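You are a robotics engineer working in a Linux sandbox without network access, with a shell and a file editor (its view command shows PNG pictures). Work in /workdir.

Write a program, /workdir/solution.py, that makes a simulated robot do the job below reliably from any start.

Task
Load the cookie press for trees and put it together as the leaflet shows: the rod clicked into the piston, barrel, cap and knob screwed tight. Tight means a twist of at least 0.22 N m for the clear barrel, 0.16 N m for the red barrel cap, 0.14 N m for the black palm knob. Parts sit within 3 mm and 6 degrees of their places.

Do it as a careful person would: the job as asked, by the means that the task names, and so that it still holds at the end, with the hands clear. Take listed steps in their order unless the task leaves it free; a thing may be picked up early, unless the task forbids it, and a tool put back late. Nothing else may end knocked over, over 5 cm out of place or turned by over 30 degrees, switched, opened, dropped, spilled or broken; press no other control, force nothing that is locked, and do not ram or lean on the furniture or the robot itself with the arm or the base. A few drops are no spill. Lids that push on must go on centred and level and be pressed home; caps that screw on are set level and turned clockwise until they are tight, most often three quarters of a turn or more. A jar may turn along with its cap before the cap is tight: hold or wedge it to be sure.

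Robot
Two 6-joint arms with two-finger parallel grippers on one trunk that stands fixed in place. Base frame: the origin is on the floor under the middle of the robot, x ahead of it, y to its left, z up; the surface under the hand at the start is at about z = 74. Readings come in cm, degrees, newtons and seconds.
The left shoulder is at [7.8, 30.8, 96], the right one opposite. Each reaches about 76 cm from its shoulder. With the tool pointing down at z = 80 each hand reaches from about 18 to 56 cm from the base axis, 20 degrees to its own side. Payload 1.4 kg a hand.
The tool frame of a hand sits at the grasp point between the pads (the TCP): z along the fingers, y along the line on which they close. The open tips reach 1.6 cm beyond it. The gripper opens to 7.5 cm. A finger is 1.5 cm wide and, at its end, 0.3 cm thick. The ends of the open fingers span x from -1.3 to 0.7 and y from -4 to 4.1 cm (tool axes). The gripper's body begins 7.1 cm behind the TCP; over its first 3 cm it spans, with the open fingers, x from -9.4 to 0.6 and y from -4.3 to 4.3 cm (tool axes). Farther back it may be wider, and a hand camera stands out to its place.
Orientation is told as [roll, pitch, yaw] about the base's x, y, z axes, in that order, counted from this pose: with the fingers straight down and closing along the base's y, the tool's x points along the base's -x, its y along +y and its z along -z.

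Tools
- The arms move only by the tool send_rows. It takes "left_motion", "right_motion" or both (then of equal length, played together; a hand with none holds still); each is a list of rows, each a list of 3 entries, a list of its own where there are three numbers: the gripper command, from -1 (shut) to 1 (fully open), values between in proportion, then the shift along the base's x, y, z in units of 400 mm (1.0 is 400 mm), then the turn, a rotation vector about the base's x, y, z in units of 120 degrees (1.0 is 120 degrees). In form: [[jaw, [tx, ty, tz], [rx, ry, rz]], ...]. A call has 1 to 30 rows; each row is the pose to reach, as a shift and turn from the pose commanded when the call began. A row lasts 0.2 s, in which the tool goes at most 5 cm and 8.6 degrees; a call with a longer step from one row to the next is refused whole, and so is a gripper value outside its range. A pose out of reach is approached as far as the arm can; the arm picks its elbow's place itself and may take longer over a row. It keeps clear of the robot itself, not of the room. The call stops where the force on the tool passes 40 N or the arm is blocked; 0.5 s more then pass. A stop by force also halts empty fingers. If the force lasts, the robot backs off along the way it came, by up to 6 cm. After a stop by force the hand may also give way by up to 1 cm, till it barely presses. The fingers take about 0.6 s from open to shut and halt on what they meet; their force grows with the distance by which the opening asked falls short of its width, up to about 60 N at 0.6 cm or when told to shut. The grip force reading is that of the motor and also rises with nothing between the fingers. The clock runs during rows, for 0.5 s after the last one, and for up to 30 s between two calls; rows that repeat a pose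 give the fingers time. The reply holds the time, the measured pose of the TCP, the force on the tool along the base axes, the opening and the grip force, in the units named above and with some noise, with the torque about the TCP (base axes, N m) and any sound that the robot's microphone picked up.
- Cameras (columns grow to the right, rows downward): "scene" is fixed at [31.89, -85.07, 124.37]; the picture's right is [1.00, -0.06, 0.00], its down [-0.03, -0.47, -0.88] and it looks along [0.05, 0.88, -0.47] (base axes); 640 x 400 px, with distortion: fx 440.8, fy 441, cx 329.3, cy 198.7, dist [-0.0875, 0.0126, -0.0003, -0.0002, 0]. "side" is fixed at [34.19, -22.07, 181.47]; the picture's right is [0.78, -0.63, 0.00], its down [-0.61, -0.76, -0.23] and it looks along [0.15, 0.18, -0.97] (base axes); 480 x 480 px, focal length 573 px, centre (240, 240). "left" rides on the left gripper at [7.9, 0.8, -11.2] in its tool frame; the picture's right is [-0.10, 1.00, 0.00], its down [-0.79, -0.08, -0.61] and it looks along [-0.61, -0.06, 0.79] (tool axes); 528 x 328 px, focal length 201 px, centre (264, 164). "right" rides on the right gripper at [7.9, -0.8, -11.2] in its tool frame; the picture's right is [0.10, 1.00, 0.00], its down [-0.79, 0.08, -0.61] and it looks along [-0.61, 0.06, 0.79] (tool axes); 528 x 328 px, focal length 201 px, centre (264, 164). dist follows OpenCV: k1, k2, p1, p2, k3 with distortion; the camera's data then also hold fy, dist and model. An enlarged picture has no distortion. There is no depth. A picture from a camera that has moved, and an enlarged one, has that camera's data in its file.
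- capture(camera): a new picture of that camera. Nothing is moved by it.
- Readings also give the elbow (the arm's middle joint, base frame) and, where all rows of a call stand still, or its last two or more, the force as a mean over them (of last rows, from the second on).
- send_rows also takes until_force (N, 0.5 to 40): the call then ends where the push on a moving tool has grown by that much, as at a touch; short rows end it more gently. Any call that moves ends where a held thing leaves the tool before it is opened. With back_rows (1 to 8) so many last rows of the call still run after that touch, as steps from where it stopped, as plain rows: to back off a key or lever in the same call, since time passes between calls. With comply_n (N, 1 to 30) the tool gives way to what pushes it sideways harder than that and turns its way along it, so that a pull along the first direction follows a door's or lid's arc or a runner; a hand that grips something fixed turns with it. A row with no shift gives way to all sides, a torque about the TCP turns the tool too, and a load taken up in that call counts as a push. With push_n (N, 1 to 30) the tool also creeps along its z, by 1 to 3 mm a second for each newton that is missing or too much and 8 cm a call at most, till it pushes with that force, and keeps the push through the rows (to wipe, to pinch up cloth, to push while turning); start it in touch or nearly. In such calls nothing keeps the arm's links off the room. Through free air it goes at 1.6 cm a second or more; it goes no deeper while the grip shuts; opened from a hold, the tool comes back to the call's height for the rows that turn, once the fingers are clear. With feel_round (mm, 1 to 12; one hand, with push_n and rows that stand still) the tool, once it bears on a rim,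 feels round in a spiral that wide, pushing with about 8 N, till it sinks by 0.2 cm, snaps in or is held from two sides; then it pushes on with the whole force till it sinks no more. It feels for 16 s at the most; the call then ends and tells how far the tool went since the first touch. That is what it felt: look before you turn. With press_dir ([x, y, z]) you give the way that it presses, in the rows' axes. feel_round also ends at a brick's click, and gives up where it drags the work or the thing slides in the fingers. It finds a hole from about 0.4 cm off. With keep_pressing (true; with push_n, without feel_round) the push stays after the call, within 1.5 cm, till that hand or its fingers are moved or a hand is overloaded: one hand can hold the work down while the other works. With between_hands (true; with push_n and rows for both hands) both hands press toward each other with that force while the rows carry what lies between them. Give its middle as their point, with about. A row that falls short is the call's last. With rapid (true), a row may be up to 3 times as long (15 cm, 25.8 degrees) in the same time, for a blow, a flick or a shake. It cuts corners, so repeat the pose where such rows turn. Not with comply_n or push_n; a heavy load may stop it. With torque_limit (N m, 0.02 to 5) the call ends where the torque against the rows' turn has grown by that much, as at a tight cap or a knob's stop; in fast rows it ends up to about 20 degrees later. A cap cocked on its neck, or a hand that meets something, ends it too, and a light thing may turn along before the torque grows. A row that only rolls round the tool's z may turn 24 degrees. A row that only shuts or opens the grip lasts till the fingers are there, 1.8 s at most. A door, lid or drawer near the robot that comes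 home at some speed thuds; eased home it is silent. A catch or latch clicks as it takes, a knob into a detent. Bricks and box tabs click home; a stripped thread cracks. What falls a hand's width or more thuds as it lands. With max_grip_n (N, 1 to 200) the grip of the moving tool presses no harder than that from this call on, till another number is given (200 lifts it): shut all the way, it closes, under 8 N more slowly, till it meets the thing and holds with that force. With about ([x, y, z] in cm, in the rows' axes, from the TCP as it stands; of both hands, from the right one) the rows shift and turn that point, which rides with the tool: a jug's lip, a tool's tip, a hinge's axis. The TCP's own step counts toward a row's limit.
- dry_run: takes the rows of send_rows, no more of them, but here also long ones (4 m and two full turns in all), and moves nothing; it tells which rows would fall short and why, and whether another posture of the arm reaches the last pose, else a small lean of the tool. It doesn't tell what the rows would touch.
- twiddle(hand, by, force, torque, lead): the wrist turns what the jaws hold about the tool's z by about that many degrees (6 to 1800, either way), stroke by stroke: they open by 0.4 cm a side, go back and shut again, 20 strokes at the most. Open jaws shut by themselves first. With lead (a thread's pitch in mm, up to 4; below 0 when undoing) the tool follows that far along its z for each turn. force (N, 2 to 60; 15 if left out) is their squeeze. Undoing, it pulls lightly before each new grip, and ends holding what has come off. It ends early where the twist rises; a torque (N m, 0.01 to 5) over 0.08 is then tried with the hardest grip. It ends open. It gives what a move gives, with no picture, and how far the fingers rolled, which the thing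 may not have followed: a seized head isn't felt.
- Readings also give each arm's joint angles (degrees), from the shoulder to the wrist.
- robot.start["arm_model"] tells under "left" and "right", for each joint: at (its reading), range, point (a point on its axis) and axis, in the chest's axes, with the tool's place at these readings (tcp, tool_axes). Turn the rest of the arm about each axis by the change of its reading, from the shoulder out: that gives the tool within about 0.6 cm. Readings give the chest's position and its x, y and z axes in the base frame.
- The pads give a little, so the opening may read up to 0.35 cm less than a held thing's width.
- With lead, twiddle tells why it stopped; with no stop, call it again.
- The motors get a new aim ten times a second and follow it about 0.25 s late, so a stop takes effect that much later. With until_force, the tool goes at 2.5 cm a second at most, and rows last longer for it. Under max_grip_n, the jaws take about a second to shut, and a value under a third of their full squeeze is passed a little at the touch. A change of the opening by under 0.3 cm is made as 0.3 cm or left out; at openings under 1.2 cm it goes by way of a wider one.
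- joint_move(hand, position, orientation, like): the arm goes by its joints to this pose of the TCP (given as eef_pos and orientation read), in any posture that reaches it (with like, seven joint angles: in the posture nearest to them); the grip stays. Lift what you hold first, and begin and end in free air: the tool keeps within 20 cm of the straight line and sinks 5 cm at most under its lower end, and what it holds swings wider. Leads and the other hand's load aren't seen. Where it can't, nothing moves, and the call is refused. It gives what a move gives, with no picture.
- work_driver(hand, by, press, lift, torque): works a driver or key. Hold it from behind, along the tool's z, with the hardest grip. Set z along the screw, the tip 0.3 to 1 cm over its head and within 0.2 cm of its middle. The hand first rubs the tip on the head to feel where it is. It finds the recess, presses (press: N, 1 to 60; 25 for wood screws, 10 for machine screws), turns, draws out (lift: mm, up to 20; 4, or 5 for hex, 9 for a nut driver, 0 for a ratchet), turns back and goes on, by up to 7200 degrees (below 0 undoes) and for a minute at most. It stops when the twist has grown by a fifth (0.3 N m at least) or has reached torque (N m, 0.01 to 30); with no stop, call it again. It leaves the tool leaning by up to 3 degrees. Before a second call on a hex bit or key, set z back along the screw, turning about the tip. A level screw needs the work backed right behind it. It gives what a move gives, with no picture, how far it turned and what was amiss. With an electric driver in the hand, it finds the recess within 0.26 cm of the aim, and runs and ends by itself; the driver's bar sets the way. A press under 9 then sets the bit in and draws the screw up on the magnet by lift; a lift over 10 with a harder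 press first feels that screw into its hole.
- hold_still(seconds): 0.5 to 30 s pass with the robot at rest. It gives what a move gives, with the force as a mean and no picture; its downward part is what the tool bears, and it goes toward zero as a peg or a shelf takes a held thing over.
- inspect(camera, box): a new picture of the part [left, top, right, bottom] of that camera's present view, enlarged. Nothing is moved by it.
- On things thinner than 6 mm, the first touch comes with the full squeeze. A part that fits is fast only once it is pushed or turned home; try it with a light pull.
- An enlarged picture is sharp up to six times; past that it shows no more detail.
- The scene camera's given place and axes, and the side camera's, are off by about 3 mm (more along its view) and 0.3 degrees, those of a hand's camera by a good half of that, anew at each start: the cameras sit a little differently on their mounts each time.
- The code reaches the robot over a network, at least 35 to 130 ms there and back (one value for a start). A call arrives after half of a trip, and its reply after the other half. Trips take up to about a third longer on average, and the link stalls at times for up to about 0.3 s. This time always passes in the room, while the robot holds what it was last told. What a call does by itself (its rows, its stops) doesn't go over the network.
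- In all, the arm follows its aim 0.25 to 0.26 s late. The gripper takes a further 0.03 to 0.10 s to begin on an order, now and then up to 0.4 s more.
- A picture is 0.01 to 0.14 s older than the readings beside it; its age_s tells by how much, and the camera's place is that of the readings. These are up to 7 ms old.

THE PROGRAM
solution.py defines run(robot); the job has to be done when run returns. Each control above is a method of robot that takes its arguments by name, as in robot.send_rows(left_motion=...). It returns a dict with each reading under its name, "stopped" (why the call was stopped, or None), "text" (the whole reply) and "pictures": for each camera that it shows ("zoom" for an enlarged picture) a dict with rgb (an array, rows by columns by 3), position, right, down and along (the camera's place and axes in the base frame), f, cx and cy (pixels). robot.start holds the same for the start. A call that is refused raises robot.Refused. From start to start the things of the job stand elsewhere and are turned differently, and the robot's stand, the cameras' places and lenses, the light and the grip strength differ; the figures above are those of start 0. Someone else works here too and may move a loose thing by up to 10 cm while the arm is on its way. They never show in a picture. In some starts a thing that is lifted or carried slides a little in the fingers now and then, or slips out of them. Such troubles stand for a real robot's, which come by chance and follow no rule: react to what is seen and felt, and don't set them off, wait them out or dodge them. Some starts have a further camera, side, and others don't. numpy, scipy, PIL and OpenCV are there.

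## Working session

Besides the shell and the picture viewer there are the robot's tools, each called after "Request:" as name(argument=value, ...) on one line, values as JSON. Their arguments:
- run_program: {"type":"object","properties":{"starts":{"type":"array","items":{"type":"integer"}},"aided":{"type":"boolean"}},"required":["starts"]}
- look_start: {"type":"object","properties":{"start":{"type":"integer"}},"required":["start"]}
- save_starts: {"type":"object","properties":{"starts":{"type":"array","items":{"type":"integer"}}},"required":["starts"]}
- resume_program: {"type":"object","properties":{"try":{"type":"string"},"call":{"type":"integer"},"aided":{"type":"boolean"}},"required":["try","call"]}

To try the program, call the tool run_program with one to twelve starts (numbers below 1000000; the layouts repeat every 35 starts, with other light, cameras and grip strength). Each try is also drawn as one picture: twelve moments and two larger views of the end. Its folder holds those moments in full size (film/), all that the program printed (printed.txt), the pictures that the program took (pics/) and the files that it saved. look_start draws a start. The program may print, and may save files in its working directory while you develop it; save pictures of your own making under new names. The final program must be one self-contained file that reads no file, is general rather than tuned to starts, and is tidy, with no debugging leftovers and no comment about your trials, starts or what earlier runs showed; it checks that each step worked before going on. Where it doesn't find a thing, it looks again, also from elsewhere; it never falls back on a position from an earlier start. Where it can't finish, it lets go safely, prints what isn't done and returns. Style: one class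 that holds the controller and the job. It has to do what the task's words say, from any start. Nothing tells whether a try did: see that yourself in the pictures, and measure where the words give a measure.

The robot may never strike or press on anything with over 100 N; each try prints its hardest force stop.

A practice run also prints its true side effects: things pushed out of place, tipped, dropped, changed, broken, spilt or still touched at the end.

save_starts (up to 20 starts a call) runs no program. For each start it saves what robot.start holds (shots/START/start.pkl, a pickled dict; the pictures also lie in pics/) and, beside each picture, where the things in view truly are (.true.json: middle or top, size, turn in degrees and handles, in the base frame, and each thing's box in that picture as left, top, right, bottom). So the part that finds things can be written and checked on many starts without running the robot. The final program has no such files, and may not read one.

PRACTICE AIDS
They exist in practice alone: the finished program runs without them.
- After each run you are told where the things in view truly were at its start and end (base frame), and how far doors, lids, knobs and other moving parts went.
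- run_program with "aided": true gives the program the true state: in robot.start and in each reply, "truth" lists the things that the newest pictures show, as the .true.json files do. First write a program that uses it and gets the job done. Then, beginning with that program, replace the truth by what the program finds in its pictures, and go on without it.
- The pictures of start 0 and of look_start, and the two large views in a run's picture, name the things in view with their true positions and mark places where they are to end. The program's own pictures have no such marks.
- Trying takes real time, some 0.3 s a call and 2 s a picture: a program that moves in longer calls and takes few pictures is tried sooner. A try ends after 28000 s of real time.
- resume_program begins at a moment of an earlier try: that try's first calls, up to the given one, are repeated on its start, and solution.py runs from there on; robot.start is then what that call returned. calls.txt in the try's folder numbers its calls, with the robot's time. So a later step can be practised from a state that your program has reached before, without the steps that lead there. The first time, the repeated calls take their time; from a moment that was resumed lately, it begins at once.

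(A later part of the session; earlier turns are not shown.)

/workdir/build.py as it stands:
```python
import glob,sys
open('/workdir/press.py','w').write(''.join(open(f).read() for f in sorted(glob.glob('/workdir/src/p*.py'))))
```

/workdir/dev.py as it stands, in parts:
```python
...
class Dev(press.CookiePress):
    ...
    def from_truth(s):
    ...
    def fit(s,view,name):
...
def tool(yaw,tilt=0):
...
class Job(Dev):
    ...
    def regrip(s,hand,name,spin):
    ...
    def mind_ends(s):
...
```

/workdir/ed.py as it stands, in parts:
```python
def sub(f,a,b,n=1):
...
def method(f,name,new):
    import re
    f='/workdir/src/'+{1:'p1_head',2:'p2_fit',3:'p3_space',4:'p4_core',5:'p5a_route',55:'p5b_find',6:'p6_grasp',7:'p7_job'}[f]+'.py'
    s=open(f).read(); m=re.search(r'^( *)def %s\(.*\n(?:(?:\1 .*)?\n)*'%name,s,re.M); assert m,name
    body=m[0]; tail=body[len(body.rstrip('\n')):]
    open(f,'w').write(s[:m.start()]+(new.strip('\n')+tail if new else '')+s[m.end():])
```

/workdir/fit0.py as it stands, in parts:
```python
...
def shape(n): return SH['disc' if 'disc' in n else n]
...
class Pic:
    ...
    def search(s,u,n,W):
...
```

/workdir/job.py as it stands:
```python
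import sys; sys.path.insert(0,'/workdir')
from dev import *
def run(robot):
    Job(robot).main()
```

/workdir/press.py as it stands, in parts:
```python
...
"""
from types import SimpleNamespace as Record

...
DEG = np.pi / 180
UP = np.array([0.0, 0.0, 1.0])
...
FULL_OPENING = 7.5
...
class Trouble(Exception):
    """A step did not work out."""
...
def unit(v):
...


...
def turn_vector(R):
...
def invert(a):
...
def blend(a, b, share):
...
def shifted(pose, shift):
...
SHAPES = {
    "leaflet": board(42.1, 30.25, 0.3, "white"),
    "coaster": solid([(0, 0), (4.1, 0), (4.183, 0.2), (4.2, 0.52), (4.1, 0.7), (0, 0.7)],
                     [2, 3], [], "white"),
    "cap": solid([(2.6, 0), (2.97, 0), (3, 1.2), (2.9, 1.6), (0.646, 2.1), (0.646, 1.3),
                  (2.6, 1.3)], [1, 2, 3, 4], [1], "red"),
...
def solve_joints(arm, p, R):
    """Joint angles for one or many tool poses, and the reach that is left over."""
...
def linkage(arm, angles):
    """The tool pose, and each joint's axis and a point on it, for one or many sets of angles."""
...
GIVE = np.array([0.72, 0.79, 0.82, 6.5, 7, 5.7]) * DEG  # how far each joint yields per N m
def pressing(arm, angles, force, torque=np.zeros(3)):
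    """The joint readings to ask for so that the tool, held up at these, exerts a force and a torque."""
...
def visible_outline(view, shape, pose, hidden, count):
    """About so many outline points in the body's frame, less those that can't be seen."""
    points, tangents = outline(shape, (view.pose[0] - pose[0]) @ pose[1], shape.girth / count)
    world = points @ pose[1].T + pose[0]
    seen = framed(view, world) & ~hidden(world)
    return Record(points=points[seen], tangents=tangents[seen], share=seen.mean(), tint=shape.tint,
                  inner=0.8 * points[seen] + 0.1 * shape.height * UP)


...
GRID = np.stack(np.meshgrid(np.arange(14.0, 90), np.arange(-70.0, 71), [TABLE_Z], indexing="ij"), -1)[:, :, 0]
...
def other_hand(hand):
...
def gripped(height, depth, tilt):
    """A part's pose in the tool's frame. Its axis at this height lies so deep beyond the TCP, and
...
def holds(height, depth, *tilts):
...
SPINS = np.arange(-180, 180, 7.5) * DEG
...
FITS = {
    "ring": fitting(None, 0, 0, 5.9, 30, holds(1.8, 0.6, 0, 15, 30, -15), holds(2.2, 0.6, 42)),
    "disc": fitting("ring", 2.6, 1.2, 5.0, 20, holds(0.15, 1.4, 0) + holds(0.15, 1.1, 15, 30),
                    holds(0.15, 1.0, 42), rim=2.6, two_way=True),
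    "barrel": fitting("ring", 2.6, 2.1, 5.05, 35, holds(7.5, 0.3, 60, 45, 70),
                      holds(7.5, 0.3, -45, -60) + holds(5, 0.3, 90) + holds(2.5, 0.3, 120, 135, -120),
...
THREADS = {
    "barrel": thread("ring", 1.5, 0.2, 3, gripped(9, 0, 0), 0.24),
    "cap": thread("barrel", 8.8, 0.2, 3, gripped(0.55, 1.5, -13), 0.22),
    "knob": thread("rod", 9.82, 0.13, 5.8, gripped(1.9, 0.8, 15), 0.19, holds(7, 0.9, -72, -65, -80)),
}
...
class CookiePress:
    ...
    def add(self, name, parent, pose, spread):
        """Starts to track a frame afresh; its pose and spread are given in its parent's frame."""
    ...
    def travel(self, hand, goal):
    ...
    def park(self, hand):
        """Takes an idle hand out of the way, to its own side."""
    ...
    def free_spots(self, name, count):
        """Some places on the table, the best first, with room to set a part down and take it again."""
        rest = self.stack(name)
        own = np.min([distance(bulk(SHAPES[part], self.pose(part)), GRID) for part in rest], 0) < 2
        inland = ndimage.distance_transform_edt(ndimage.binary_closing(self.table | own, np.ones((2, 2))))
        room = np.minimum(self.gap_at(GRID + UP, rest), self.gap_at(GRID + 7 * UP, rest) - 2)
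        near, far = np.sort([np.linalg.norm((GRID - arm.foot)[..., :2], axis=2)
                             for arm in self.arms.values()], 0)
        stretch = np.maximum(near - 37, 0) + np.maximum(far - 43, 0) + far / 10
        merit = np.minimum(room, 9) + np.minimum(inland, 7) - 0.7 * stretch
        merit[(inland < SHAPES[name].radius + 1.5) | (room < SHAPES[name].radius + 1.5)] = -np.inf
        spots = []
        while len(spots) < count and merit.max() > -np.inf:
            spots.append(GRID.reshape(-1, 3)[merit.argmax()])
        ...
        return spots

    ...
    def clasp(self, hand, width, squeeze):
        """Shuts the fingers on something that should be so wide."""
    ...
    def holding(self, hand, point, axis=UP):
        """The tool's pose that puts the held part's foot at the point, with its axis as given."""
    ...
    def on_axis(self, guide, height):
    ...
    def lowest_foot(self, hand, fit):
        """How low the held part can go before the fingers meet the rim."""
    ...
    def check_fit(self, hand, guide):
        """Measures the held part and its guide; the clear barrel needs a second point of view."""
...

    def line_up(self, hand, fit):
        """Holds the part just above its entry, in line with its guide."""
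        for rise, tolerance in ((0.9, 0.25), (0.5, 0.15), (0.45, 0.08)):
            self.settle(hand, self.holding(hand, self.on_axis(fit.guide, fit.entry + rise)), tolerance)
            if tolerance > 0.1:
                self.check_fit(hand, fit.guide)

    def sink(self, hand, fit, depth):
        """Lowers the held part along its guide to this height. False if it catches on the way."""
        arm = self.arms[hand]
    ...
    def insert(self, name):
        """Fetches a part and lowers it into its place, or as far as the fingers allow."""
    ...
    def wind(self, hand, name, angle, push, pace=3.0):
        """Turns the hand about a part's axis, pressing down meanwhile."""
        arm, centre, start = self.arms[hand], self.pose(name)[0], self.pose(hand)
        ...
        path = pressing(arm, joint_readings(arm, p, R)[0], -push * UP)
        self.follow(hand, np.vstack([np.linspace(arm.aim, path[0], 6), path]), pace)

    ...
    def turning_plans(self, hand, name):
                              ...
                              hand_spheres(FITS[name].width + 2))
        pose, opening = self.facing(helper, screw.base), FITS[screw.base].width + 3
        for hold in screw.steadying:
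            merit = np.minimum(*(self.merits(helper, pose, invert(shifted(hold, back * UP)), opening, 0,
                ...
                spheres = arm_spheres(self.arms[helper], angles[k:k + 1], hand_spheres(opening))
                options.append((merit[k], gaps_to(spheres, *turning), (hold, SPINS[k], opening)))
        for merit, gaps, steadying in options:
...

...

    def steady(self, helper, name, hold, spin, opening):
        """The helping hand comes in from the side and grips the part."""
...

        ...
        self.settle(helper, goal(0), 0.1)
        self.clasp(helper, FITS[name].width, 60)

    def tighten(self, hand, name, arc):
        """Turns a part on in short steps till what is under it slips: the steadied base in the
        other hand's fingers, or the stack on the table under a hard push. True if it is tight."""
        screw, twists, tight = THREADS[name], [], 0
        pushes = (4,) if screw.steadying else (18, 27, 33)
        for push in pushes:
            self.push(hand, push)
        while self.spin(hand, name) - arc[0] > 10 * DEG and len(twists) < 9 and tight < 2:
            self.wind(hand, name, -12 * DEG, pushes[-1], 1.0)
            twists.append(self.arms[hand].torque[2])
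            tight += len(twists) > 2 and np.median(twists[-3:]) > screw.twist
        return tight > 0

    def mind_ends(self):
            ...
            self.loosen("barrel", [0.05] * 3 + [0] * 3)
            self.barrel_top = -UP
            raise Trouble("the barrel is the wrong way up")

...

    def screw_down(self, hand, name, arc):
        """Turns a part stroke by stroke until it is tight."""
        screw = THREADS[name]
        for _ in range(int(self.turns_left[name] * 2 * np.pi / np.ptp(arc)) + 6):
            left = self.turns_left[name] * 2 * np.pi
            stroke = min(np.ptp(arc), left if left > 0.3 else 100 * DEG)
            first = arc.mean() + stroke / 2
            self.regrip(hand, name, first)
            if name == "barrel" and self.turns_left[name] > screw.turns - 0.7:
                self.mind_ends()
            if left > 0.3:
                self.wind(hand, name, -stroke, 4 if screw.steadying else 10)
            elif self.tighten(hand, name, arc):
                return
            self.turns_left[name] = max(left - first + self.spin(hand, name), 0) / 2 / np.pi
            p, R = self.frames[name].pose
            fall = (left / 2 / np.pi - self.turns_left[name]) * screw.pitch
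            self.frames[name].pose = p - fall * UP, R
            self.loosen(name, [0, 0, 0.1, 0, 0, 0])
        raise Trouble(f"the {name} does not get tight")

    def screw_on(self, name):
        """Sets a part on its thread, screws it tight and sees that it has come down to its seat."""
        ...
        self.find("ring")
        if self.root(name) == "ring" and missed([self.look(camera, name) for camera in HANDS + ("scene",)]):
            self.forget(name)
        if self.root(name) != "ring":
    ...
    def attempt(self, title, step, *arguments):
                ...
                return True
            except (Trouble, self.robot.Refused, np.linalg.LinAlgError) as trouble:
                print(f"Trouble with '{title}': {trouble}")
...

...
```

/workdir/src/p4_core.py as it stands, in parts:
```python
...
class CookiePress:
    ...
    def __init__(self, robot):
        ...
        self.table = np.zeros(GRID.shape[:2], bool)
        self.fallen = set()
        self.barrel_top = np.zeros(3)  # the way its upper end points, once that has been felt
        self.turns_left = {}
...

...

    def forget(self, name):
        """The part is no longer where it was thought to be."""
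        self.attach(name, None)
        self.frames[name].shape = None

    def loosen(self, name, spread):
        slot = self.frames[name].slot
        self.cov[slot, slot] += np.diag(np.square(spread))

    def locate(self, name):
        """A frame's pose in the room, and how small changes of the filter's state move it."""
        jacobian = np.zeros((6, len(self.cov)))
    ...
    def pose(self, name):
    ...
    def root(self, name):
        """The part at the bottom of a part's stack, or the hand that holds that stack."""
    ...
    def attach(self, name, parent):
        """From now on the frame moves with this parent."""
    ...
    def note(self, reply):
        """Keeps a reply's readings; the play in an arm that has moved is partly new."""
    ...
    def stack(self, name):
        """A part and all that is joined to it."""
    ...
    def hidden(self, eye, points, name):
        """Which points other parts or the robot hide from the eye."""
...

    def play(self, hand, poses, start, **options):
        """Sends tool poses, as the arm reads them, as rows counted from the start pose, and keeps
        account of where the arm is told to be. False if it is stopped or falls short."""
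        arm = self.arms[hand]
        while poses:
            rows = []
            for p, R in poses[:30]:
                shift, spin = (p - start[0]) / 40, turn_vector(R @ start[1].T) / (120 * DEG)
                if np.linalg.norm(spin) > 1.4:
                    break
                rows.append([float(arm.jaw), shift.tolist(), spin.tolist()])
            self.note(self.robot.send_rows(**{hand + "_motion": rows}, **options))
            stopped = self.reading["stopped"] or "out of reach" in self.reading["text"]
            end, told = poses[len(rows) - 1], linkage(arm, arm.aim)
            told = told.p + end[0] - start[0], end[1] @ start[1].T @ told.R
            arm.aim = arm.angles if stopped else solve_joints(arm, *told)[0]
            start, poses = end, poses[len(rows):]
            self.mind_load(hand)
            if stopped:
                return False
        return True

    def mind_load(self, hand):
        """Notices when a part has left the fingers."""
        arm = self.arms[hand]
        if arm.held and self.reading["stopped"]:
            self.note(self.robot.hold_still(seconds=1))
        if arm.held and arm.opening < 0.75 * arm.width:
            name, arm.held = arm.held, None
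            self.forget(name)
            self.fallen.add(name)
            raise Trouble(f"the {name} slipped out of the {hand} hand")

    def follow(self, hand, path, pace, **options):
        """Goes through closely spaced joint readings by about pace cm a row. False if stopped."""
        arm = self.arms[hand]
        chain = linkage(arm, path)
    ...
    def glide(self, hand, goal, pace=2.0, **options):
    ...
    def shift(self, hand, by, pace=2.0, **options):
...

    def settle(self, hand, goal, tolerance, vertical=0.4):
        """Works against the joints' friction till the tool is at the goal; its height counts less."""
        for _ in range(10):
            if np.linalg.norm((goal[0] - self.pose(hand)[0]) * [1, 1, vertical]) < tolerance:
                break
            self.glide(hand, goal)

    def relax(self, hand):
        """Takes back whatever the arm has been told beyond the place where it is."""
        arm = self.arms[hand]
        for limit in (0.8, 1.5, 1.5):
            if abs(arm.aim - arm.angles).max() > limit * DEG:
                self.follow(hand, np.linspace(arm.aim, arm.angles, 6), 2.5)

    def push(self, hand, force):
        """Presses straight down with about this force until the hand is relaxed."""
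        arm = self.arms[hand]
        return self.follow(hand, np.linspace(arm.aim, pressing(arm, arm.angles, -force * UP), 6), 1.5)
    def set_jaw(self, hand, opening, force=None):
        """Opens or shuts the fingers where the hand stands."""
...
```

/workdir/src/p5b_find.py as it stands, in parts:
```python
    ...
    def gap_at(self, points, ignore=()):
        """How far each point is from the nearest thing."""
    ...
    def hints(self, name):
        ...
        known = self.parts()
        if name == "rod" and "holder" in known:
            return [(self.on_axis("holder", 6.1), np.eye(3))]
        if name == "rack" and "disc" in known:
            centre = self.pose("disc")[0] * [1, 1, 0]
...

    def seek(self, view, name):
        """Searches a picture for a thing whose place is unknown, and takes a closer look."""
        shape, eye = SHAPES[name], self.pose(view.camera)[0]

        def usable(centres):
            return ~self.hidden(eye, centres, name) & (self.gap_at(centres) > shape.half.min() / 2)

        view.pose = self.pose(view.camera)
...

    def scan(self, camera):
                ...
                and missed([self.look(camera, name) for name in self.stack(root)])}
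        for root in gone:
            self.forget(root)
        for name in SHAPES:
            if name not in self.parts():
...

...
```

View /workdir/runs/030_start16/ov/177_ring.png

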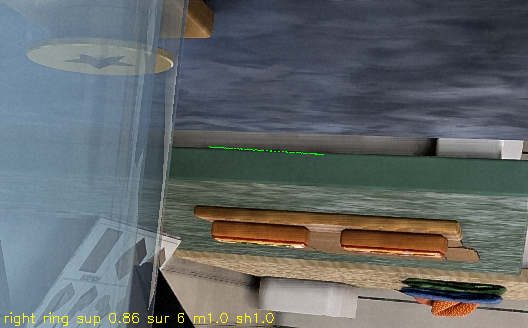

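```bash
cd /workdir && ./lg runs/030_start7 1 175 | awk '/wrong way/{f=1} f{print} /no hand/{if(f)exit}' | grep -vE "^  @.* (star|heart|coaster|leaflet|dough|piston|collar|knob|cap|rod|holder|disc) |STALE" | tail -24 | cut -c1-160; cat t9.py
```

```text
TROUBLE the barrel is the wrong way up | mind_ends:1748 < mind_ends:106 < set_on_thread:1756 < screw_on:1790
#110 t110 send r n2 j1.00 d[0. 0. 0.]  p [25.74, -38.08, 105.58] F [1.3, 0.4, -0.2] T [-0.01, 0.01, -0.02] w 7.5 g 0.0  
#111 t112 send l n4 j-1.00 d[ 0.03 -0.01  3.08]  p [31.76, -4.77, 84.34] F [-0.3, -0.2, -2.1] T [-0.04, 0.01, 0.0] w 5.07 g 32.0  
  @112 scene ring sup 0.40 sur 9 m1.0 sh0.7 REJECT ring c[31.92 -6.13 75.35] tilt 0.1 true [31.1, -5.2, 75.3] tilt 0 yaw 174.0
  @113 scene ring sup 0.16 sur 1 m1.0 sh0.7 REJECT ring c[31.92 -6.13 75.35] tilt 0.1 true [31.1, -5.2, 75.3] tilt 0 yaw 174.0
FORGET ring scan
  @115 scene ring sup 0.85 sur 8 m1.0 sh1.0 ring c[ 87.22 -21.51  75.56] tilt 25.4 true [31.1, -5.2, 75.3] tilt 0 yaw 174.0
FETCH barrel
SETDOWN barrel left [32.    4.   76.57] [0. 1. 0.]
#116 t120 send l n18 j-1.00 d[ 0.23 12.04 -3.6 ]  p [32.21, 6.56, 81.57] F [-0.5, 0.7, 0.0] T [-0.02, -0.02, 0.01] w 5.07 g 32.0  
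  @117 left  barrel sup 0.79 sur 0 m1.0 sh0.8 barrel c[32.26  8.37 80.85] tilt 92.3 true [31.8, 8.3, 80.7] tilt 92 yaw 166.0
#118 t122 send l n4 j-1.00 d[-0.25  0.6  -3.54]  p [31.94, 7.24, 77.95] F [0.0, 0.5, 0.2] T [-0.02, 0.04, -0.01] w 5.07 g 31.8  
  @119 left  barrel sup 0.80 sur 0 m1.0 sh0.8 barrel c[32.09  9.16 77.34] tilt 89.9 true [31.6, 9.0, 77.2] tilt 90 yaw -177.0
#120 t123 send l n5 j-1.00 d[-0.09 -0.16 -1.01]  p [31.86, 7.16, 77.3] F [-1.8, 2.5, 2.4] T [-0.11, 0.05, 0.04] w 5.07 g 32.1  
#121 t125 send l n2 j0.89 d[0. 0. 0.]  p [31.86, 7.16, 77.31] F [-0.4, 1.4, 1.1] T [-0.01, 0.03, -0.01] w 7.08 g 0.1  
#122 t126 send l n5 j0.89 d[0.02 0.03 6.31]  p [31.81, 7.49, 82.94] F [-1.5, 0.5, -1.4] T [-0.06, 0.01, 0.04] w 7.08 g 0.1  
  @123 left  barrel sup 0.83 sur 8 m1.0 sh1.0 barrel c[32.49  9.09 76.57] tilt 90.0 true [32.4, 9.0, 76.5] tilt 90 yaw -180.0
TROUBLE no hand can take the barrel | fetch:1501 < fetch:117 < insert:1573 < set_on_thread:1751 < screw_on:1790
from dev import *
import json,glob
class Fake:
    Refused=RuntimeError
    def __init__(s,k):
        s.start=pickle.load(open('/workdir/shots/%d/start.pkl'%k,'rb')); T={}
        for f in glob.glob('/workdir/shots/%d/pics/*.true.json'%k):
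            j=json.load(open(f))
            for t in (j if isinstance(j,list) else j['things']): T[t['name']]=t
        s.start['truth']=list(T.values())
def world(k):
    os.makedirs('/tmp/w',exist_ok=True); os.chdir('/tmp/w'); s=Dev(Fake(k)); s.from_truth()
    for c,R in s.hints('rack')[:1] if k!=3 else [(np.array([39,41,74.3]),turn(UP*np.pi/2))]: s.rest('rack',c-.3*UP,R,.1)
    P=np.array([s.pose(n)[0] for n in s.parts()]); s.table[:]=GRID[...,0]>min(P[:,0].min()-5,29)
    for h in HANDS: s.arms[h].angles=joint_readings(s.arms[h],*station(h,*HOME))[0]
    return s
if __name__=='__main__':
  for k in eval(sys.argv[1]):
    s=world(k); out=[]; t=time.time()
    site=s.free_spots('ring',1)[0]
    def how(name,goal):
        if name not in s.parts(): return name+'?'
        fit=FITS[name]; plan=s.choose(name,s.pose(name),fit.good,[goal])
        if plan: return '' if plan.merit>3.5 else '%s:%s%.1f'%(name,plan.hand[0],plan.merit)
        spots=[(q,3,[]) for q in s.layovers(name) if s.onward(name,q,goal)>-np.inf]
        plan=s.choose(name,s.pose(name),fit.spare,spots[:6])
        return '%s:VIA%s'%(name,plan.hand[0]) if plan else name.upper()+':NONE%s'%s.pose(name)[0][:2].round()
    out.append(how('ring',((site,np.eye(3)),3,[]))); s.rest('ring',site,np.eye(3),.1)
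    for name in ('disc','barrel','dough','piston','rod','cap','collar','knob'):
        fit=FITS[name]; depth=fit.seat if fit.rim is None else max(fit.seat,fit.rim-SHAPES[name].height+1)
        out.append(how(name,((s.on_axis(fit.guide,depth),np.eye(3)),fit.entry+2.5-depth,[p for p in s.stack('ring') if p!='rod'])))
        s.join(name,*((THREADS[name].base,THREADS[name].seat) if name in THREADS else (fit.guide,fit.seat)),.05)
        if name in THREADS:
            p=best(p for h in HANDS for p in s.turning_plans(h,name)); out.append('%s%.0f'%(p.hand[0],np.ptp(p.arc)/DEG) if p else name+':NOTURN')
    print(k,site[:2],*[o for o in out if o],flush=True)
```

```bash
cd /workdir && cp solution.py job.py && cat > solution.py <<'EOF'
import sys; sys.path.insert(0,'/workdir')
from dev import *
def run(robot):
    s=Dev(robot); s.from_truth(); s.table[:]=GRID[...,0]>30
    k=int(robot.start['left_eef_pos'][0]*100)%2
    spot=s.free_spots('ring',1)[0]; hand='left' if spot[1]>0 else 'right'; arm=s.arms[hand]
    s.park(other_hand(hand)); s.set_jaw(hand,0,30)
    out=spot-arm.foot; yaw=np.degrees(np.arctan2(out[1],out[0]))
    for tilt,top in ((30,33),(15,36)):
        R=tool(yaw,tilt)
        s.travel(hand,(spot+5*UP,R)); s.glide(hand,(spot+1.3*UP,R),.6)
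        for f in range(4,top,2):
            s.push(hand,f); c=linkage(arm,arm.aim)
            print(tilt,f,'off %.1f cm %.1f deg'%(np.linalg.norm(c.p-arm.read[0]),np.linalg.norm(turn_vector(c.R@arm.read[1].T))/DEG),(arm.aim-arm.angles)/DEG,arm.force,s.reading['stopped'])
            if arm.force[2]<f-9: break
        arm.aim=pressing(arm,arm.angles,-arm.force[2]*UP)
        s.relax(hand); s.shift(hand,4*UP)
EOF
```

```text
(no output)
```

Request:
run_program(starts=[0], aided=true)

```text
start 0: the program ran to its end; ended at 60 s after 43 calls; force stops 0; side effects: none; picture: runs/031_start0/film.png
truly, at the start (base frame, cm): foot ring middle [47.3, -2.7, 75.3], turned -17.0 degrees; green tree disc middle [39.0, 31.0, 76.3], turned -90.0 degrees; dough log middle [58.7, 9.8, 77.8], turned 96.0 degrees; white piston middle [39.5, 10.5, 75.1], turned 33.0 degrees; orange stop collar middle [33.0, -26.9, 75.2], turned 61.0 degrees; clear barrel middle [48.3, 10.8, 76.6], turned 106.0 degrees; steel rod middle [55.0, -12.0, 80.1], turned -90.0 degrees; red barrel cap middle [46.9, -37.3, 75.0], turned -166.0 degrees; black palm knob middle [49.4, -21.6, 75.4], turned 46.0 degrees; yellow star disc middle [39.0, 39.5, 76.3], turned -90.0 degrees; pink heart disc middle [39.0, 22.5, 76.3], turned -90.0 degrees; white coaster middle [54.0, 35.0, 74.3], turned -90.0 degrees
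truly, at the end (base frame, cm): foot ring middle [47.3, -2.7, 75.3], turned -17.0 degrees; green tree disc middle [39.0, 31.0, 76.3], turned -90.0 degrees; dough log middle [58.7, 9.8, 77.8], turned 96.0 degrees; white piston middle [39.5, 10.5, 75.1], turned 33.0 degrees; orange stop collar middle [33.0, -26.9, 75.2], turned 61.0 degrees; clear barrel middle [48.3, 10.8, 76.6], turned 106.0 degrees; steel rod middle [55.0, -12.0, 80.1], turned -90.0 degrees; red barrel cap middle [46.9, -37.3, 75.0], turned -166.0 degrees; black palm knob middle [49.4, -21.6, 75.4], turned 46.0 degrees; pink heart disc middle [39.0, 22.5, 76.3], turned -90.0 degrees; yellow star disc middle [39.0, 39.5, 76.3], turned -90.0 degrees; white coaster middle [54.0, 35.0, 74.3], turned -90.0 degrees; leaflet middle [81.2, 6.2, 87.3], turned -78.0 degrees
.13] [-1.2  0.2  7. ] None
30 8 off 4.8 cm 8.6 deg [ 0.01  2.48  1.47  4.68 -0.11  0.01] [-1.2 -1.1  7.4] None
30 10 off 6.0 cm 10.6 deg [-0.02  3.03  2.12  5.45 -0.11 -0.02] [-0.7  0.2 10. ] None
30 12 off 7.1 cm 12.7 deg [-0.02  3.62  2.33  6.73  0.02 -0.11] [-1.   0.3 12.3] None
30 14 off 8.3 cm 14.6 deg [-0.06  4.24  3.04  7.35 -0.16  0.02] [ 0.4  0.7 15.1] None
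30 16 off 9.3 cm 17.0 deg [-0.03  4.97  2.84  9.22 -0.11 -0.13] [ 0.3  0.4 16. ] None
30 18 off 10.6 cm 19.0 deg [-0.22  5.41  3.64  9.91 -0.09 -0.05] [ 0.   0.3 17.3] None
30 20 off 11.4 cm 20.6 deg [-0.11  6.06  3.79 10.76  0.09 -0.04] [ 0.1  0.2 22. ] None
30 22 off 12.5 cm 22.7 deg [-0.06  6.58  4.26 11.9   0.03  0.02] [-0.3 -0.6 22.7] None
30 24 off 13.4 cm 24.5 deg [-0.19  6.85  4.49 13.19  0.28 -0.18] [ 0.8  0.  23.3] None
30 26 off 14.5 cm 26.4 deg [ 0.13  7.65  5.05 13.68  0.28  0.04] [-1.1 -0.4 26.8] None
30 28 off 15.5 cm 28.3 deg [-0.01  8.35  5.4  14.59  0.25  0.11] [-0.6  1.1 30.1] None
30 30 off 16.5 cm 30.4 deg [-0.05  9.02  5.59 15.75  0.18 -0.  ] [ 0.3  0.2 30.5] None
30 32 off 0.0 cm 0.0 deg [0. 0. 0. 0. 0. 0.] [-0.9  0.3 33.2] None
15 4 off 1.5 cm 2.7 deg [-0.03  0.75  0.62  1.29  0.   -0.03] [-1.5 -0.5  3. ] None
15 6 off 2.5 cm 3.8 deg [-0.04  1.7   1.3   0.78  0.03 -0.14] [0.5 0.7 8.4] None
15 8 off 3.3 cm 5.0 deg [-0.19  2.27  1.77  0.93 -0.02  0.01] [-2.6 -3.  10.1] None
15 10 off 4.1 cm 6.4 deg [ 0.23  3.01  1.91  1.46 -0.25  0.12] [-0.7 -1.7 11.5] None
15 12 off 4.9 cm 7.5 deg [ 0.06  3.59  2.33  1.62 -0.06 -0.05] [-0.8 -1.7 12.2] None
15 14 off 5.7 cm 8.7 deg [-0.06  4.19  2.67  1.88 -0.17 -0.07] [-2.1 -1.9 15.5] None
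15 16 off 6.4 cm 10.0 deg [-0.15  4.86  2.96  2.19  0.09 -0.08] [-0.8 -1.2 18.7] None
15 18 off 7.2 cm 11.1 deg [ 0.1   5.39  3.47  2.26 -0.17 -0.02] [ 0.  -0.6 19.8] None
15 20 off 7.9 cm 12.5 deg [ 0.1   6.18  3.45  2.82 -0.24  0.07] [-0.3  0.2 21. ] None
15 22 off 8.7 cm 13.5 deg [-0.1   6.69  3.97  2.83 -0.17 -0.03] [-0.1 -0.4 23.3] None
15 24 off 9.2 cm 14.4 deg [-0.11  7.3   4.06  3.02 -0.16 -0.15] [-1.   0.5 26.2] None
15 26 off 10.0 cm 15.5 deg [-0.06  7.9   4.62  3.   -0.12 -0.01] [ 0.5  1.1 27.6] None
15 28 off 10.4 cm 16.3 deg [ 0.07  8.18  4.77  3.39 -0.19  0.03] [-0.2 -0.5 28.7] None
15 30 off 11.2 cm 17.4 deg [-0.25  9.06  4.95  3.37 -0.14 -0.18] [ 1.5  0.6 31.3] None
15 32 off 11.9 cm 18.2 deg [ 0.06  9.52  5.77  2.92 -0.21  0.02] [-0.8 -1.6 34. ] None
15 34 off 12.6 cm 19.2 deg [ 0.18 10.18  5.94  3.12 -0.2  -0.06] [ 0.4  0.4 36.8] None
```

```bash
cd /workdir && cp job.py solution.py && cat > /tmp/e1.py <<'EOF'
import sys; sys.path.insert(0,'/workdir')
from ed import *
sub(1,'from types import','import re\nfrom types import')
method(4,'play','''
    def play(self, hand, poses, start, **options):
        """Sends tool poses, as the arm reads them, as rows counted from the start pose.
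        False if the arm is stopped or falls short."""
        arm = self.arms[hand]
        while poses:
            rows = []
            for p, R in poses[:30]:
                shift, spin = (p - start[0]) / 40, turn_vector(R @ start[1].T) / (120 * DEG)
                if np.linalg.norm(spin) > 1.4:
                    break
                rows.append([float(arm.jaw), shift.tolist(), spin.tolist()])
            self.note(self.robot.send_rows(**{hand + "_motion": rows}, **options))
            done = self.mind_aim(hand, [start] + poses[:len(rows)])
            self.mind_load(hand)
            if not done:
                return False
            start, poses = poses[len(rows) - 1], poses[len(rows):]
        return True

    def mind_aim(self, hand, poses):
        """Keeps account of where the arm is told to be. False if it has not got through the poses."""
        arm, start, end = self.arms[hand], poses[0], poses[-1]
        short = re.search(r"out of reach.*?row (\\d+).*?short by ([\\d.]+) cm", self.reading["text"])
        if short:
            before, end = poses[int(short[1]) - 1:int(short[1]) + 1]
            end = blend(end, before, min(float(short[2]) / np.linalg.norm(end[0] - before[0] + 1e-6), 1))
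        told = linkage(arm, arm.aim)
        arm.aim = solve_joints(arm, told.p + end[0] - start[0], end[1] @ start[1].T @ told.R)[0]
        if self.reading["stopped"]:
            arm.aim = arm.angles
        give = pressing(arm, arm.angles, -UP) - arm.angles
        if (arm.aim - arm.angles) @ (give / GIVE) / (give @ (give / GIVE)) > arm.force[2] + 12:
            arm.aim = arm.angles + arm.force[2] * give  # an overload has made the robot give up its push
        return not (short or self.reading["stopped"])
''')
method(4,'settle','''
    def settle(self, hand, goal, tolerance, vertical=0.4):
        """Works against the joints' friction till the tool is at the goal, or above it if it bears
        on something. Its height counts less."""
        for _ in range(10):
            miss = goal[0] - self.pose(hand)[0]
            if self.arms[hand].force[2] > 5:
                goal = shifted(goal, (0.1 - miss[2]) * UP)
                self.relax(hand)
            elif np.linalg.norm(miss * [1, 1, vertical]) < tolerance:
                break
            self.glide(hand, goal)
''')
method(4,'relax','''
    def relax(self, hand):
        """Takes back whatever the arm has been told beyond the place where it is."""
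        arm = self.arms[hand]
        if arm.force[2] > 12:
            self.play(hand, [arm.read], arm.read)
        for limit in (0.8, 1.5, 1.5):
            if abs(arm.aim - arm.angles).max() > limit * DEG:
                self.follow(hand, np.linspace(arm.aim, arm.angles, 6), 2.5)
''')
method(7,'line_up','''
    def line_up(self, hand, fit):
        """Holds the part just above its entry, in line with its guide."""
        for rise, tolerance in ((0.9, 0.25), (0.5, 0.15), (0.45, 0.08)):
            height = max(fit.entry, self.lowest_foot(hand, fit) - 0.2) + rise
            self.settle(hand, self.holding(hand, self.on_axis(fit.guide, height)), tolerance)
            if tolerance > 0.1:
                self.check_fit(hand, fit.guide)
''')
method(3,'thread','''
def thread(base, seat, pitch, turns, hold, twist, steadying=(), squeeze=None):
    """A part screws down to the seat on its base, and is tight when the wrist feels this twist,
    in N m. The other hand steadies the base with one of the holds given, with a squeeze that lets
    it slip before the thread suffers. Without any, a hard push keeps the stack from turning."""
    return Record(base=base, seat=seat, pitch=pitch, turns=turns, grip=invert(hold), twist=twist,
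                  steadying=steadying, squeeze=squeeze)
''')
sub(3,'''gripped(0.55, 1.5, -13), 0.22),''','''gripped(0.55, 1.5, -13), 0.25, holds(5.8, 0.6, -62, -55, -68), 22),''')
sub(3,'holds(7, 0.9, -72, -65, -80)),','holds(7, 0.9, -72, -65, -80), 60),')
sub(7,'FITS[screw.base].width + 3\n','min(FITS[screw.base].width + 3, FULL_OPENING)\n')
sub(7,'(hold, SPINS[k], opening)))','(hold, SPINS[k], opening, screw.squeeze)))')
sub(7,'def steady(self, helper, name, hold, spin, opening):','def steady(self, helper, name, hold, spin, opening, squeeze):')
sub(7,'self.clasp(helper, FITS[name].width, 60)','self.clasp(helper, FITS[name].width, squeeze)')
sub(55,'''        stretch = np.maximum(near - 37, 0) + np.maximum(far - 43, 0) + far / 10
''','''        stretch = (np.maximum(near - 37, 0) + np.maximum(far - 43, 0) + far / 10
                   + 2 * np.maximum(29 - GRID[..., 0], 0))
''')
EOF
python /tmp/e1.py && python build.py && sed -i "s/out.append('%s%.0f'%(p.hand\[0\],np.ptp(p.arc)\/DEG) if p/out.append('%s%.0f'%(p.hand[0],np.ptp(p.arc)\/DEG)+('(%.1f)'%p.merit) if p/" t9.py && (for r in "range(0,9)" "range(9,18)" "range(18,27)" "range(27,35)"; do python t9.py "$r" > /tmp/t9_${r:6:2}.txt 2>&1 & done; wait; cat /tmp/t9_*.txt | sort -n | cut -c1-150)
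```

```text
0 [35. -2.] l240(6.3) l45(5.5) l165(7.2)
1 [ 32. -10.] r240(6.3) r45(5.4) r225(8.8)
2 [ 35. -11.] r240(6.3) r60(4.0) r225(8.8)
3 [29. -1.] l240(6.3) l45(4.2) r225(8.8)
4 [29. -6.] l240(6.3) r45(4.9) l165(7.4)
5 [29. -8.] l240(6.3) l45(5.2) r225(8.7)
6 [31.  4.] l240(6.3) r45(5.4) r180(7.6)
7 [34. -6.] l240(6.3) cap:l2.5 l52(5.6) r225(8.8)
8 [29.  2.] barrel:VIAl l240(6.3) l45(4.1) l225(8.8)
9 [35.  2.] l240(6.3) cap:r3.3 l45(5.5) r165(7.2)
10 [ 33. -11.] barrel:VIAl r240(6.3) r52(5.6) r225(8.8)
11 [31.  3.] l240(6.3) l45(5.0) l225(8.4)
12 [29.  1.] BARREL:NONE[70.  1.] l240(6.3) r45(4.2) l225(8.8)
13 [29. -9.] barrel:VIAl l240(6.3) l45(5.4) r225(8.8)
14 [35. -2.] barrel:VIAl l240(6.3) l45(5.5) l165(7.2)
15 [31.  2.] l240(6.3) l45(5.2) l225(8.7)
16 [42.  1.] l225(5.9) l45(5.4) l120(6.1)
17 [29. -3.] l240(6.3) r45(3.9) r225(8.8)
18 [30.  2.] l240(6.3) l45(4.3) l225(8.8)
19 [32.  4.] barrel:VIAr l240(6.3) r45(5.4) r165(7.2)
20 [29. -1.] barrel:VIAl l240(6.3) l45(4.2) r225(8.8)
21 [34.  5.] l240(6.3) dough:VIAr l45(5.5) l225(8.7)
22 [29. -3.] l240(6.3) l45(4.3) r225(8.8)
23 [33.  9.] l240(6.3) l45(5.4) l225(8.8)
24 [35. -7.] r240(6.3) l45(3.5) r225(8.8)
25 [30. -1.] l240(6.3) l52(4.4) r225(8.8)
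26 [29.  4.] l240(6.3) l45(2.9) l225(8.5)
27 [29.  4.] l240(6.3) r45(4.5) l225(8.5)
28 [31. -3.] barrel:VIAl l240(6.3) l45(5.4) r225(8.4)
29 [29.  2.] l240(6.3) l45(4.1) l225(8.8)
30 [32. -5.] l240(6.3) r45(4.7) r225(8.6)
31 [33.  5.] l240(6.3) r45(5.4) l225(8.7)
32 [31. -2.] l240(6.3) r45(5.2) r225(8.7)
33 [33. -5.] l240(6.3) l45(5.4) r225(8.7)
34 [33. -3.] l240(6.3) l45(5.4) l180(7.6)
```

```bash
cd /workdir && cat > /tmp/e1.py <<'EOF'
import sys; sys.path.insert(0,'/workdir')
from ed import *
method(3,'thread','''
def thread(base, seat, pitch, turns, hold, twist, pushes, steadying=()):
    """A part screws down to the seat on its base, and is tight when the wrist feels this twist,
    in N m, under the last of the pushes. Either that push keeps the stack from turning on the
    table, or the other hand steadies the base with one of the holds given."""
    return Record(base=base, seat=seat, pitch=pitch, turns=turns, grip=invert(hold), twist=twist,
                  pushes=pushes, steadying=steadying)
''')
sub(3,'''gripped(0.55, 1.5, -13), 0.25, holds(5.8, 0.6, -62, -55, -68), 22),''','''gripped(0.55, 1.5, -13), 0.19, (17, 24)),''')
sub(3,'''gripped(9, 0, 0), 0.24),''','''gripped(9, 0, 0), 0.24, (18, 26, 31)),''')
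sub(3,'0.19, holds(7, 0.9, -72, -65, -80), 60),','0.19, (4,), holds(7, 0.9, -72, -65, -80)),')
sub(7,'(hold, SPINS[k], opening, screw.squeeze)))','(hold, SPINS[k], opening)))')
sub(7,'def steady(self, helper, name, hold, spin, opening, squeeze):','def steady(self, helper, name, hold, spin, opening):')
sub(7,'self.clasp(helper, FITS[name].width, squeeze)','self.clasp(helper, FITS[name].width, 60)')
sub(7,'        self.follow(hand, np.vstack([np.linspace(arm.aim, path[0], 6), path]), pace)','        return self.follow(hand, np.vstack([np.linspace(arm.aim, path[0], 6), path]), pace)')
sub(7,'pressing down meanwhile."""','pressing down meanwhile. False if it is stopped."""')
method(7,'tighten','''
    def tighten(self, hand, name, arc):
        """Turns a part on in short steps till what is under it slips: the steadied base in the
        other hand's fingers, or the stack on the table under a hard push. True if it is tight."""
        screw, arm, twists, tight = THREADS[name], self.arms[hand], [], 0
        pushing = all(self.push(hand, push) for push in screw.pushes)
        while pushing and self.spin(hand, name) - arc[0] > 10 * DEG and len(twists) < 9 and tight < 2:
            pushing = (self.wind(hand, name, -12 * DEG, screw.pushes[-1], 1.0)
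                       and arm.force[2] > screw.pushes[-1] - 12)
            twists.append(arm.torque[2])
            tight += len(twists) > 2 and np.median(twists[-3:]) > screw.twist
        return tight > 0
''')
method(7,'screw_down','''
    def screw_down(self, hand, name, arc):
        """Turns a part stroke by stroke until it is tight."""
        screw, shares = THREADS[name], [0.5, 0.9, 0.1] * 2
        while shares:
            left = self.turns_left[name] * 2 * np.pi
            stroke = min(np.ptp(arc), left if left > 0.3 else 100 * DEG)
            first = arc[0] + stroke + shares[0] * (np.ptp(arc) - stroke)
            self.regrip(hand, name, first)
            if name == "barrel" and self.turns_left[name] > screw.turns - 0.7:
                self.mind_ends()
            if left <= 0.3 and self.tighten(hand, name, arc):
                return
            if left <= 0.3 or not self.wind(hand, name, -stroke, min(screw.pushes[0], 10)):
                shares.pop(0)
            self.turns_left[name] = max(left - max(first - self.spin(hand, name), 0.1), 0) / 2 / np.pi
            p, R = self.frames[name].pose
            fall = (left / 2 / np.pi - self.turns_left[name]) * screw.pitch
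            self.frames[name].pose = p - fall * UP, R
            self.loosen(name, [0, 0, 0.1, 0, 0, 0])
        raise Trouble(f"the {name} does not get tight")
''')
# losing things
method(4,'forget','''
    def forget(self, name):
        """Stops tracking a thing."""
        self.attach(name, None)
        self.frames[name].shape = None

    def lose(self, name):
        """A thing is no longer where it was thought to be, but it is likely to be near."""
        self.last_seen[name] = self.pose(name)[0]
        self.forget(name)
''')
sub(4,'''        self.fallen = set()
''','''        self.fallen, self.last_seen = set(), {}
''')
sub(4,'''            self.forget(name)
            self.fallen.add(name)''','''            self.lose(name)
            self.fallen.add(name)''')
sub(55,'''        for root in gone:
            self.forget(root)''','''        for root in gone:
            self.lose(root)''')
sub(55,'''        def usable(centres):
            return ~self.hidden(eye, centres, name) & (self.gap_at(centres) > shape.half.min() / 2)
''','''        last = None if name in self.fallen else self.last_seen.get(self.root(name))
        hubs, reach = ([arm.foot for arm in self.arms.values()], 76) if last is None else ([last], 16)

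        def usable(centres):
            away = np.min([np.hypot(*(centres - hub)[:, :2].T) for hub in hubs], 0)
            plausible = (away < reach) & (unit(eye - centres)[:, 2] > 0.2) | shape.flat
            return plausible & ~self.hidden(eye, centres, name) & (self.gap_at(centres) > shape.half.min() / 2)
''')
sub(55,'''        shape, eye = SHAPES[name], self.pose(view.camera)[0]

        last''','''        shape, eye = SHAPES[name], self.pose(view.camera)[0]
        last''')
sub(55,'''        if name == "rod" and "holder" in known:
            return [(self.on_axis("holder", 6.1), np.eye(3))]
''','''        fit = FITS.get(name)
        if fit and name in self.last_seen and fit.guide in self.stack("ring") and fit.guide in known:
            return [(self.on_axis(fit.guide, fit.seat + SHAPES[name].height / 2), np.eye(3))]
        if name == "rod" and "holder" in known:
            return [(self.on_axis("holder", 6.1), np.eye(3))]
''')
sub(6,'''            self.forget(root)
            raise Trouble''','''            self.lose(root)
            raise Trouble''')
sub(7,'''            self.forget(name)
            raise Trouble(f"the {name} does not sit''','''            self.lose(name)
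            raise Trouble(f"the {name} does not sit''')
sub(7,'''("scene",)]):
            self.forget(name)''','''("scene",)]):
            self.lose(name)''')
sub(7,'''            self.barrel_top = -UP
''','''            self.loosen("ring", [0.6, 0.6, 0, 0, 0, 0])
            self.barrel_top = -UP
''')
sub(7,'except (Trouble, self.robot.Refused, np.linalg.LinAlgError) as trouble:','except (Trouble, self.robot.Refused, ValueError, LookupError, cv2.error) as trouble:')
sub(2,'share=seen.mean(),','share=seen.sum() / max(len(seen), 1),')
EOF
python /tmp/e1.py && python build.py; sed -n '/def hints/,/def seek/p' src/p5b_find.py; grep -A14 "^CRASH" runs/030_start3/log.txt | tail -0; awk '/^CRASH/{f=1} f' runs/030_start3/log.txt | grep -E "File|Error" | sed 's/.*line//' | tr '\n' ';' ; grep -B6 "^CRASH" runs/030_start3/log.txt | cut -c1-170
python - <<'EOF'
import pickle,json,glob,numpy as np
lo=[]
for k in range(35):
    st=pickle.load(open('/workdir/shots/%d/start.pkl'%k,'rb')); eye=np.array(st['pictures']['scene']['position'])
    for f in glob.glob('/workdir/shots/%d/pics/*scene.true.json'%k):
        j=json.load(open(f)); T=j if isinstance(j,list) else j['things']
        lo.append(min((eye[2]-t['centre'][2])/np.linalg.norm(eye-t['centre']) for t in T if t['name']!='leaflet'))
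print(np.round(sorted(lo)[:8],2))
EOF
```

```text
    def hints(self, name):
        """Where other things suggest that the middle of this one is, and how it is turned."""
        known = self.parts()
        fit = FITS.get(name)
        if fit and name in self.last_seen and fit.guide in self.stack("ring") and fit.guide in known:
            return [(self.on_axis(fit.guide, fit.seat + SHAPES[name].height / 2), np.eye(3))]
        if name == "rod" and "holder" in known:
            return [(self.on_axis("holder", 6.1), np.eye(3))]
        if name == "rack" and "disc" in known:
            centre = self.pose("disc")[0] * [1, 1, 0]
            ends = [self.pose(end)[0] - centre for end in ("star", "heart") if end in known]
            return [(centre + (TABLE_Z + 0.3) * UP, turn(np.arctan2(y, x) * UP)) for x, y, _ in ends]
        return []

    def seek(self, view, name):
 119, in main; 1869, in work; 91, in attempt; 1849, in attempt; 88, in logged; 1790, in screw_on; 1751, in set_on_thread; 1573, in insert; 117, in fetch; 1494, in fetch; 1279, in find; 1253, in scan; 1230, in seek; 1194, in rating; 69, in fit; 980, in fit;;; 981, in <lambda>; 933, in hidden; 210, in blocked; 198, in within;IndexError: index -9223372036854775808 is out of bounds for axis 1 with size 108;  @710 left  dough sup 0.32 sur 2 m0.0 sh0.5 REJECT d[0.4  0.63 0.24] r[-0.09  0.23  0.67] dough c[21.38 10.05 76.01] tilt 2.7 true [22.1, 0.1, 78.4] tilt 37 yaw 24.0 0.0
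  @711 left  piston sup 0.09 sur 5 m0.8 sh0.9 REJECT d[1.01 1.35 0.6 ] r[-0.86  0.73  1.39] piston c[21.42 10.22 81.04] tilt 2.5 true [19.2, 0.1, 82.4] tilt 38 yaw -98.0 
  @712 left  ring sup 0.08 sur 2 m1.0 sh0.7 REJECT d[0.75 1.04 0.4 ] r[ 0.69 -0.39  1.24] ring c[21.55 10.56 72.15] tilt 2.6 true [24.7, 0.1, 75.4] tilt 37 yaw -31.0 0.07
  @713 left  barrel sup 0.30 sur 5 m0.3 sh0.8 REJECT d[0.9  1.3  0.49] r[ 0.72 -0.25  1.57] barrel c[21.48 10.34 77.37] tilt 2.6 true [21.5, 0.1, 79.5] tilt 37 yaw 49.0 0
  @714 left  rod sup 0.30 sur 5 m1.0 sh0.9 REJECT d[-1.09 -1.36 -0.63] r[-0.1  -0.16 -1.7 ] rod c[21.36 10.02 86.09] tilt 2.5 true [16.0, 0.1, 86.5] tilt 38 yaw -110.0 0.
FORGET ring scan
CRASH Traceback (most recent call last):
[0.22 0.23 0.24 0.24 0.24 0.24 0.26 0.27]
```

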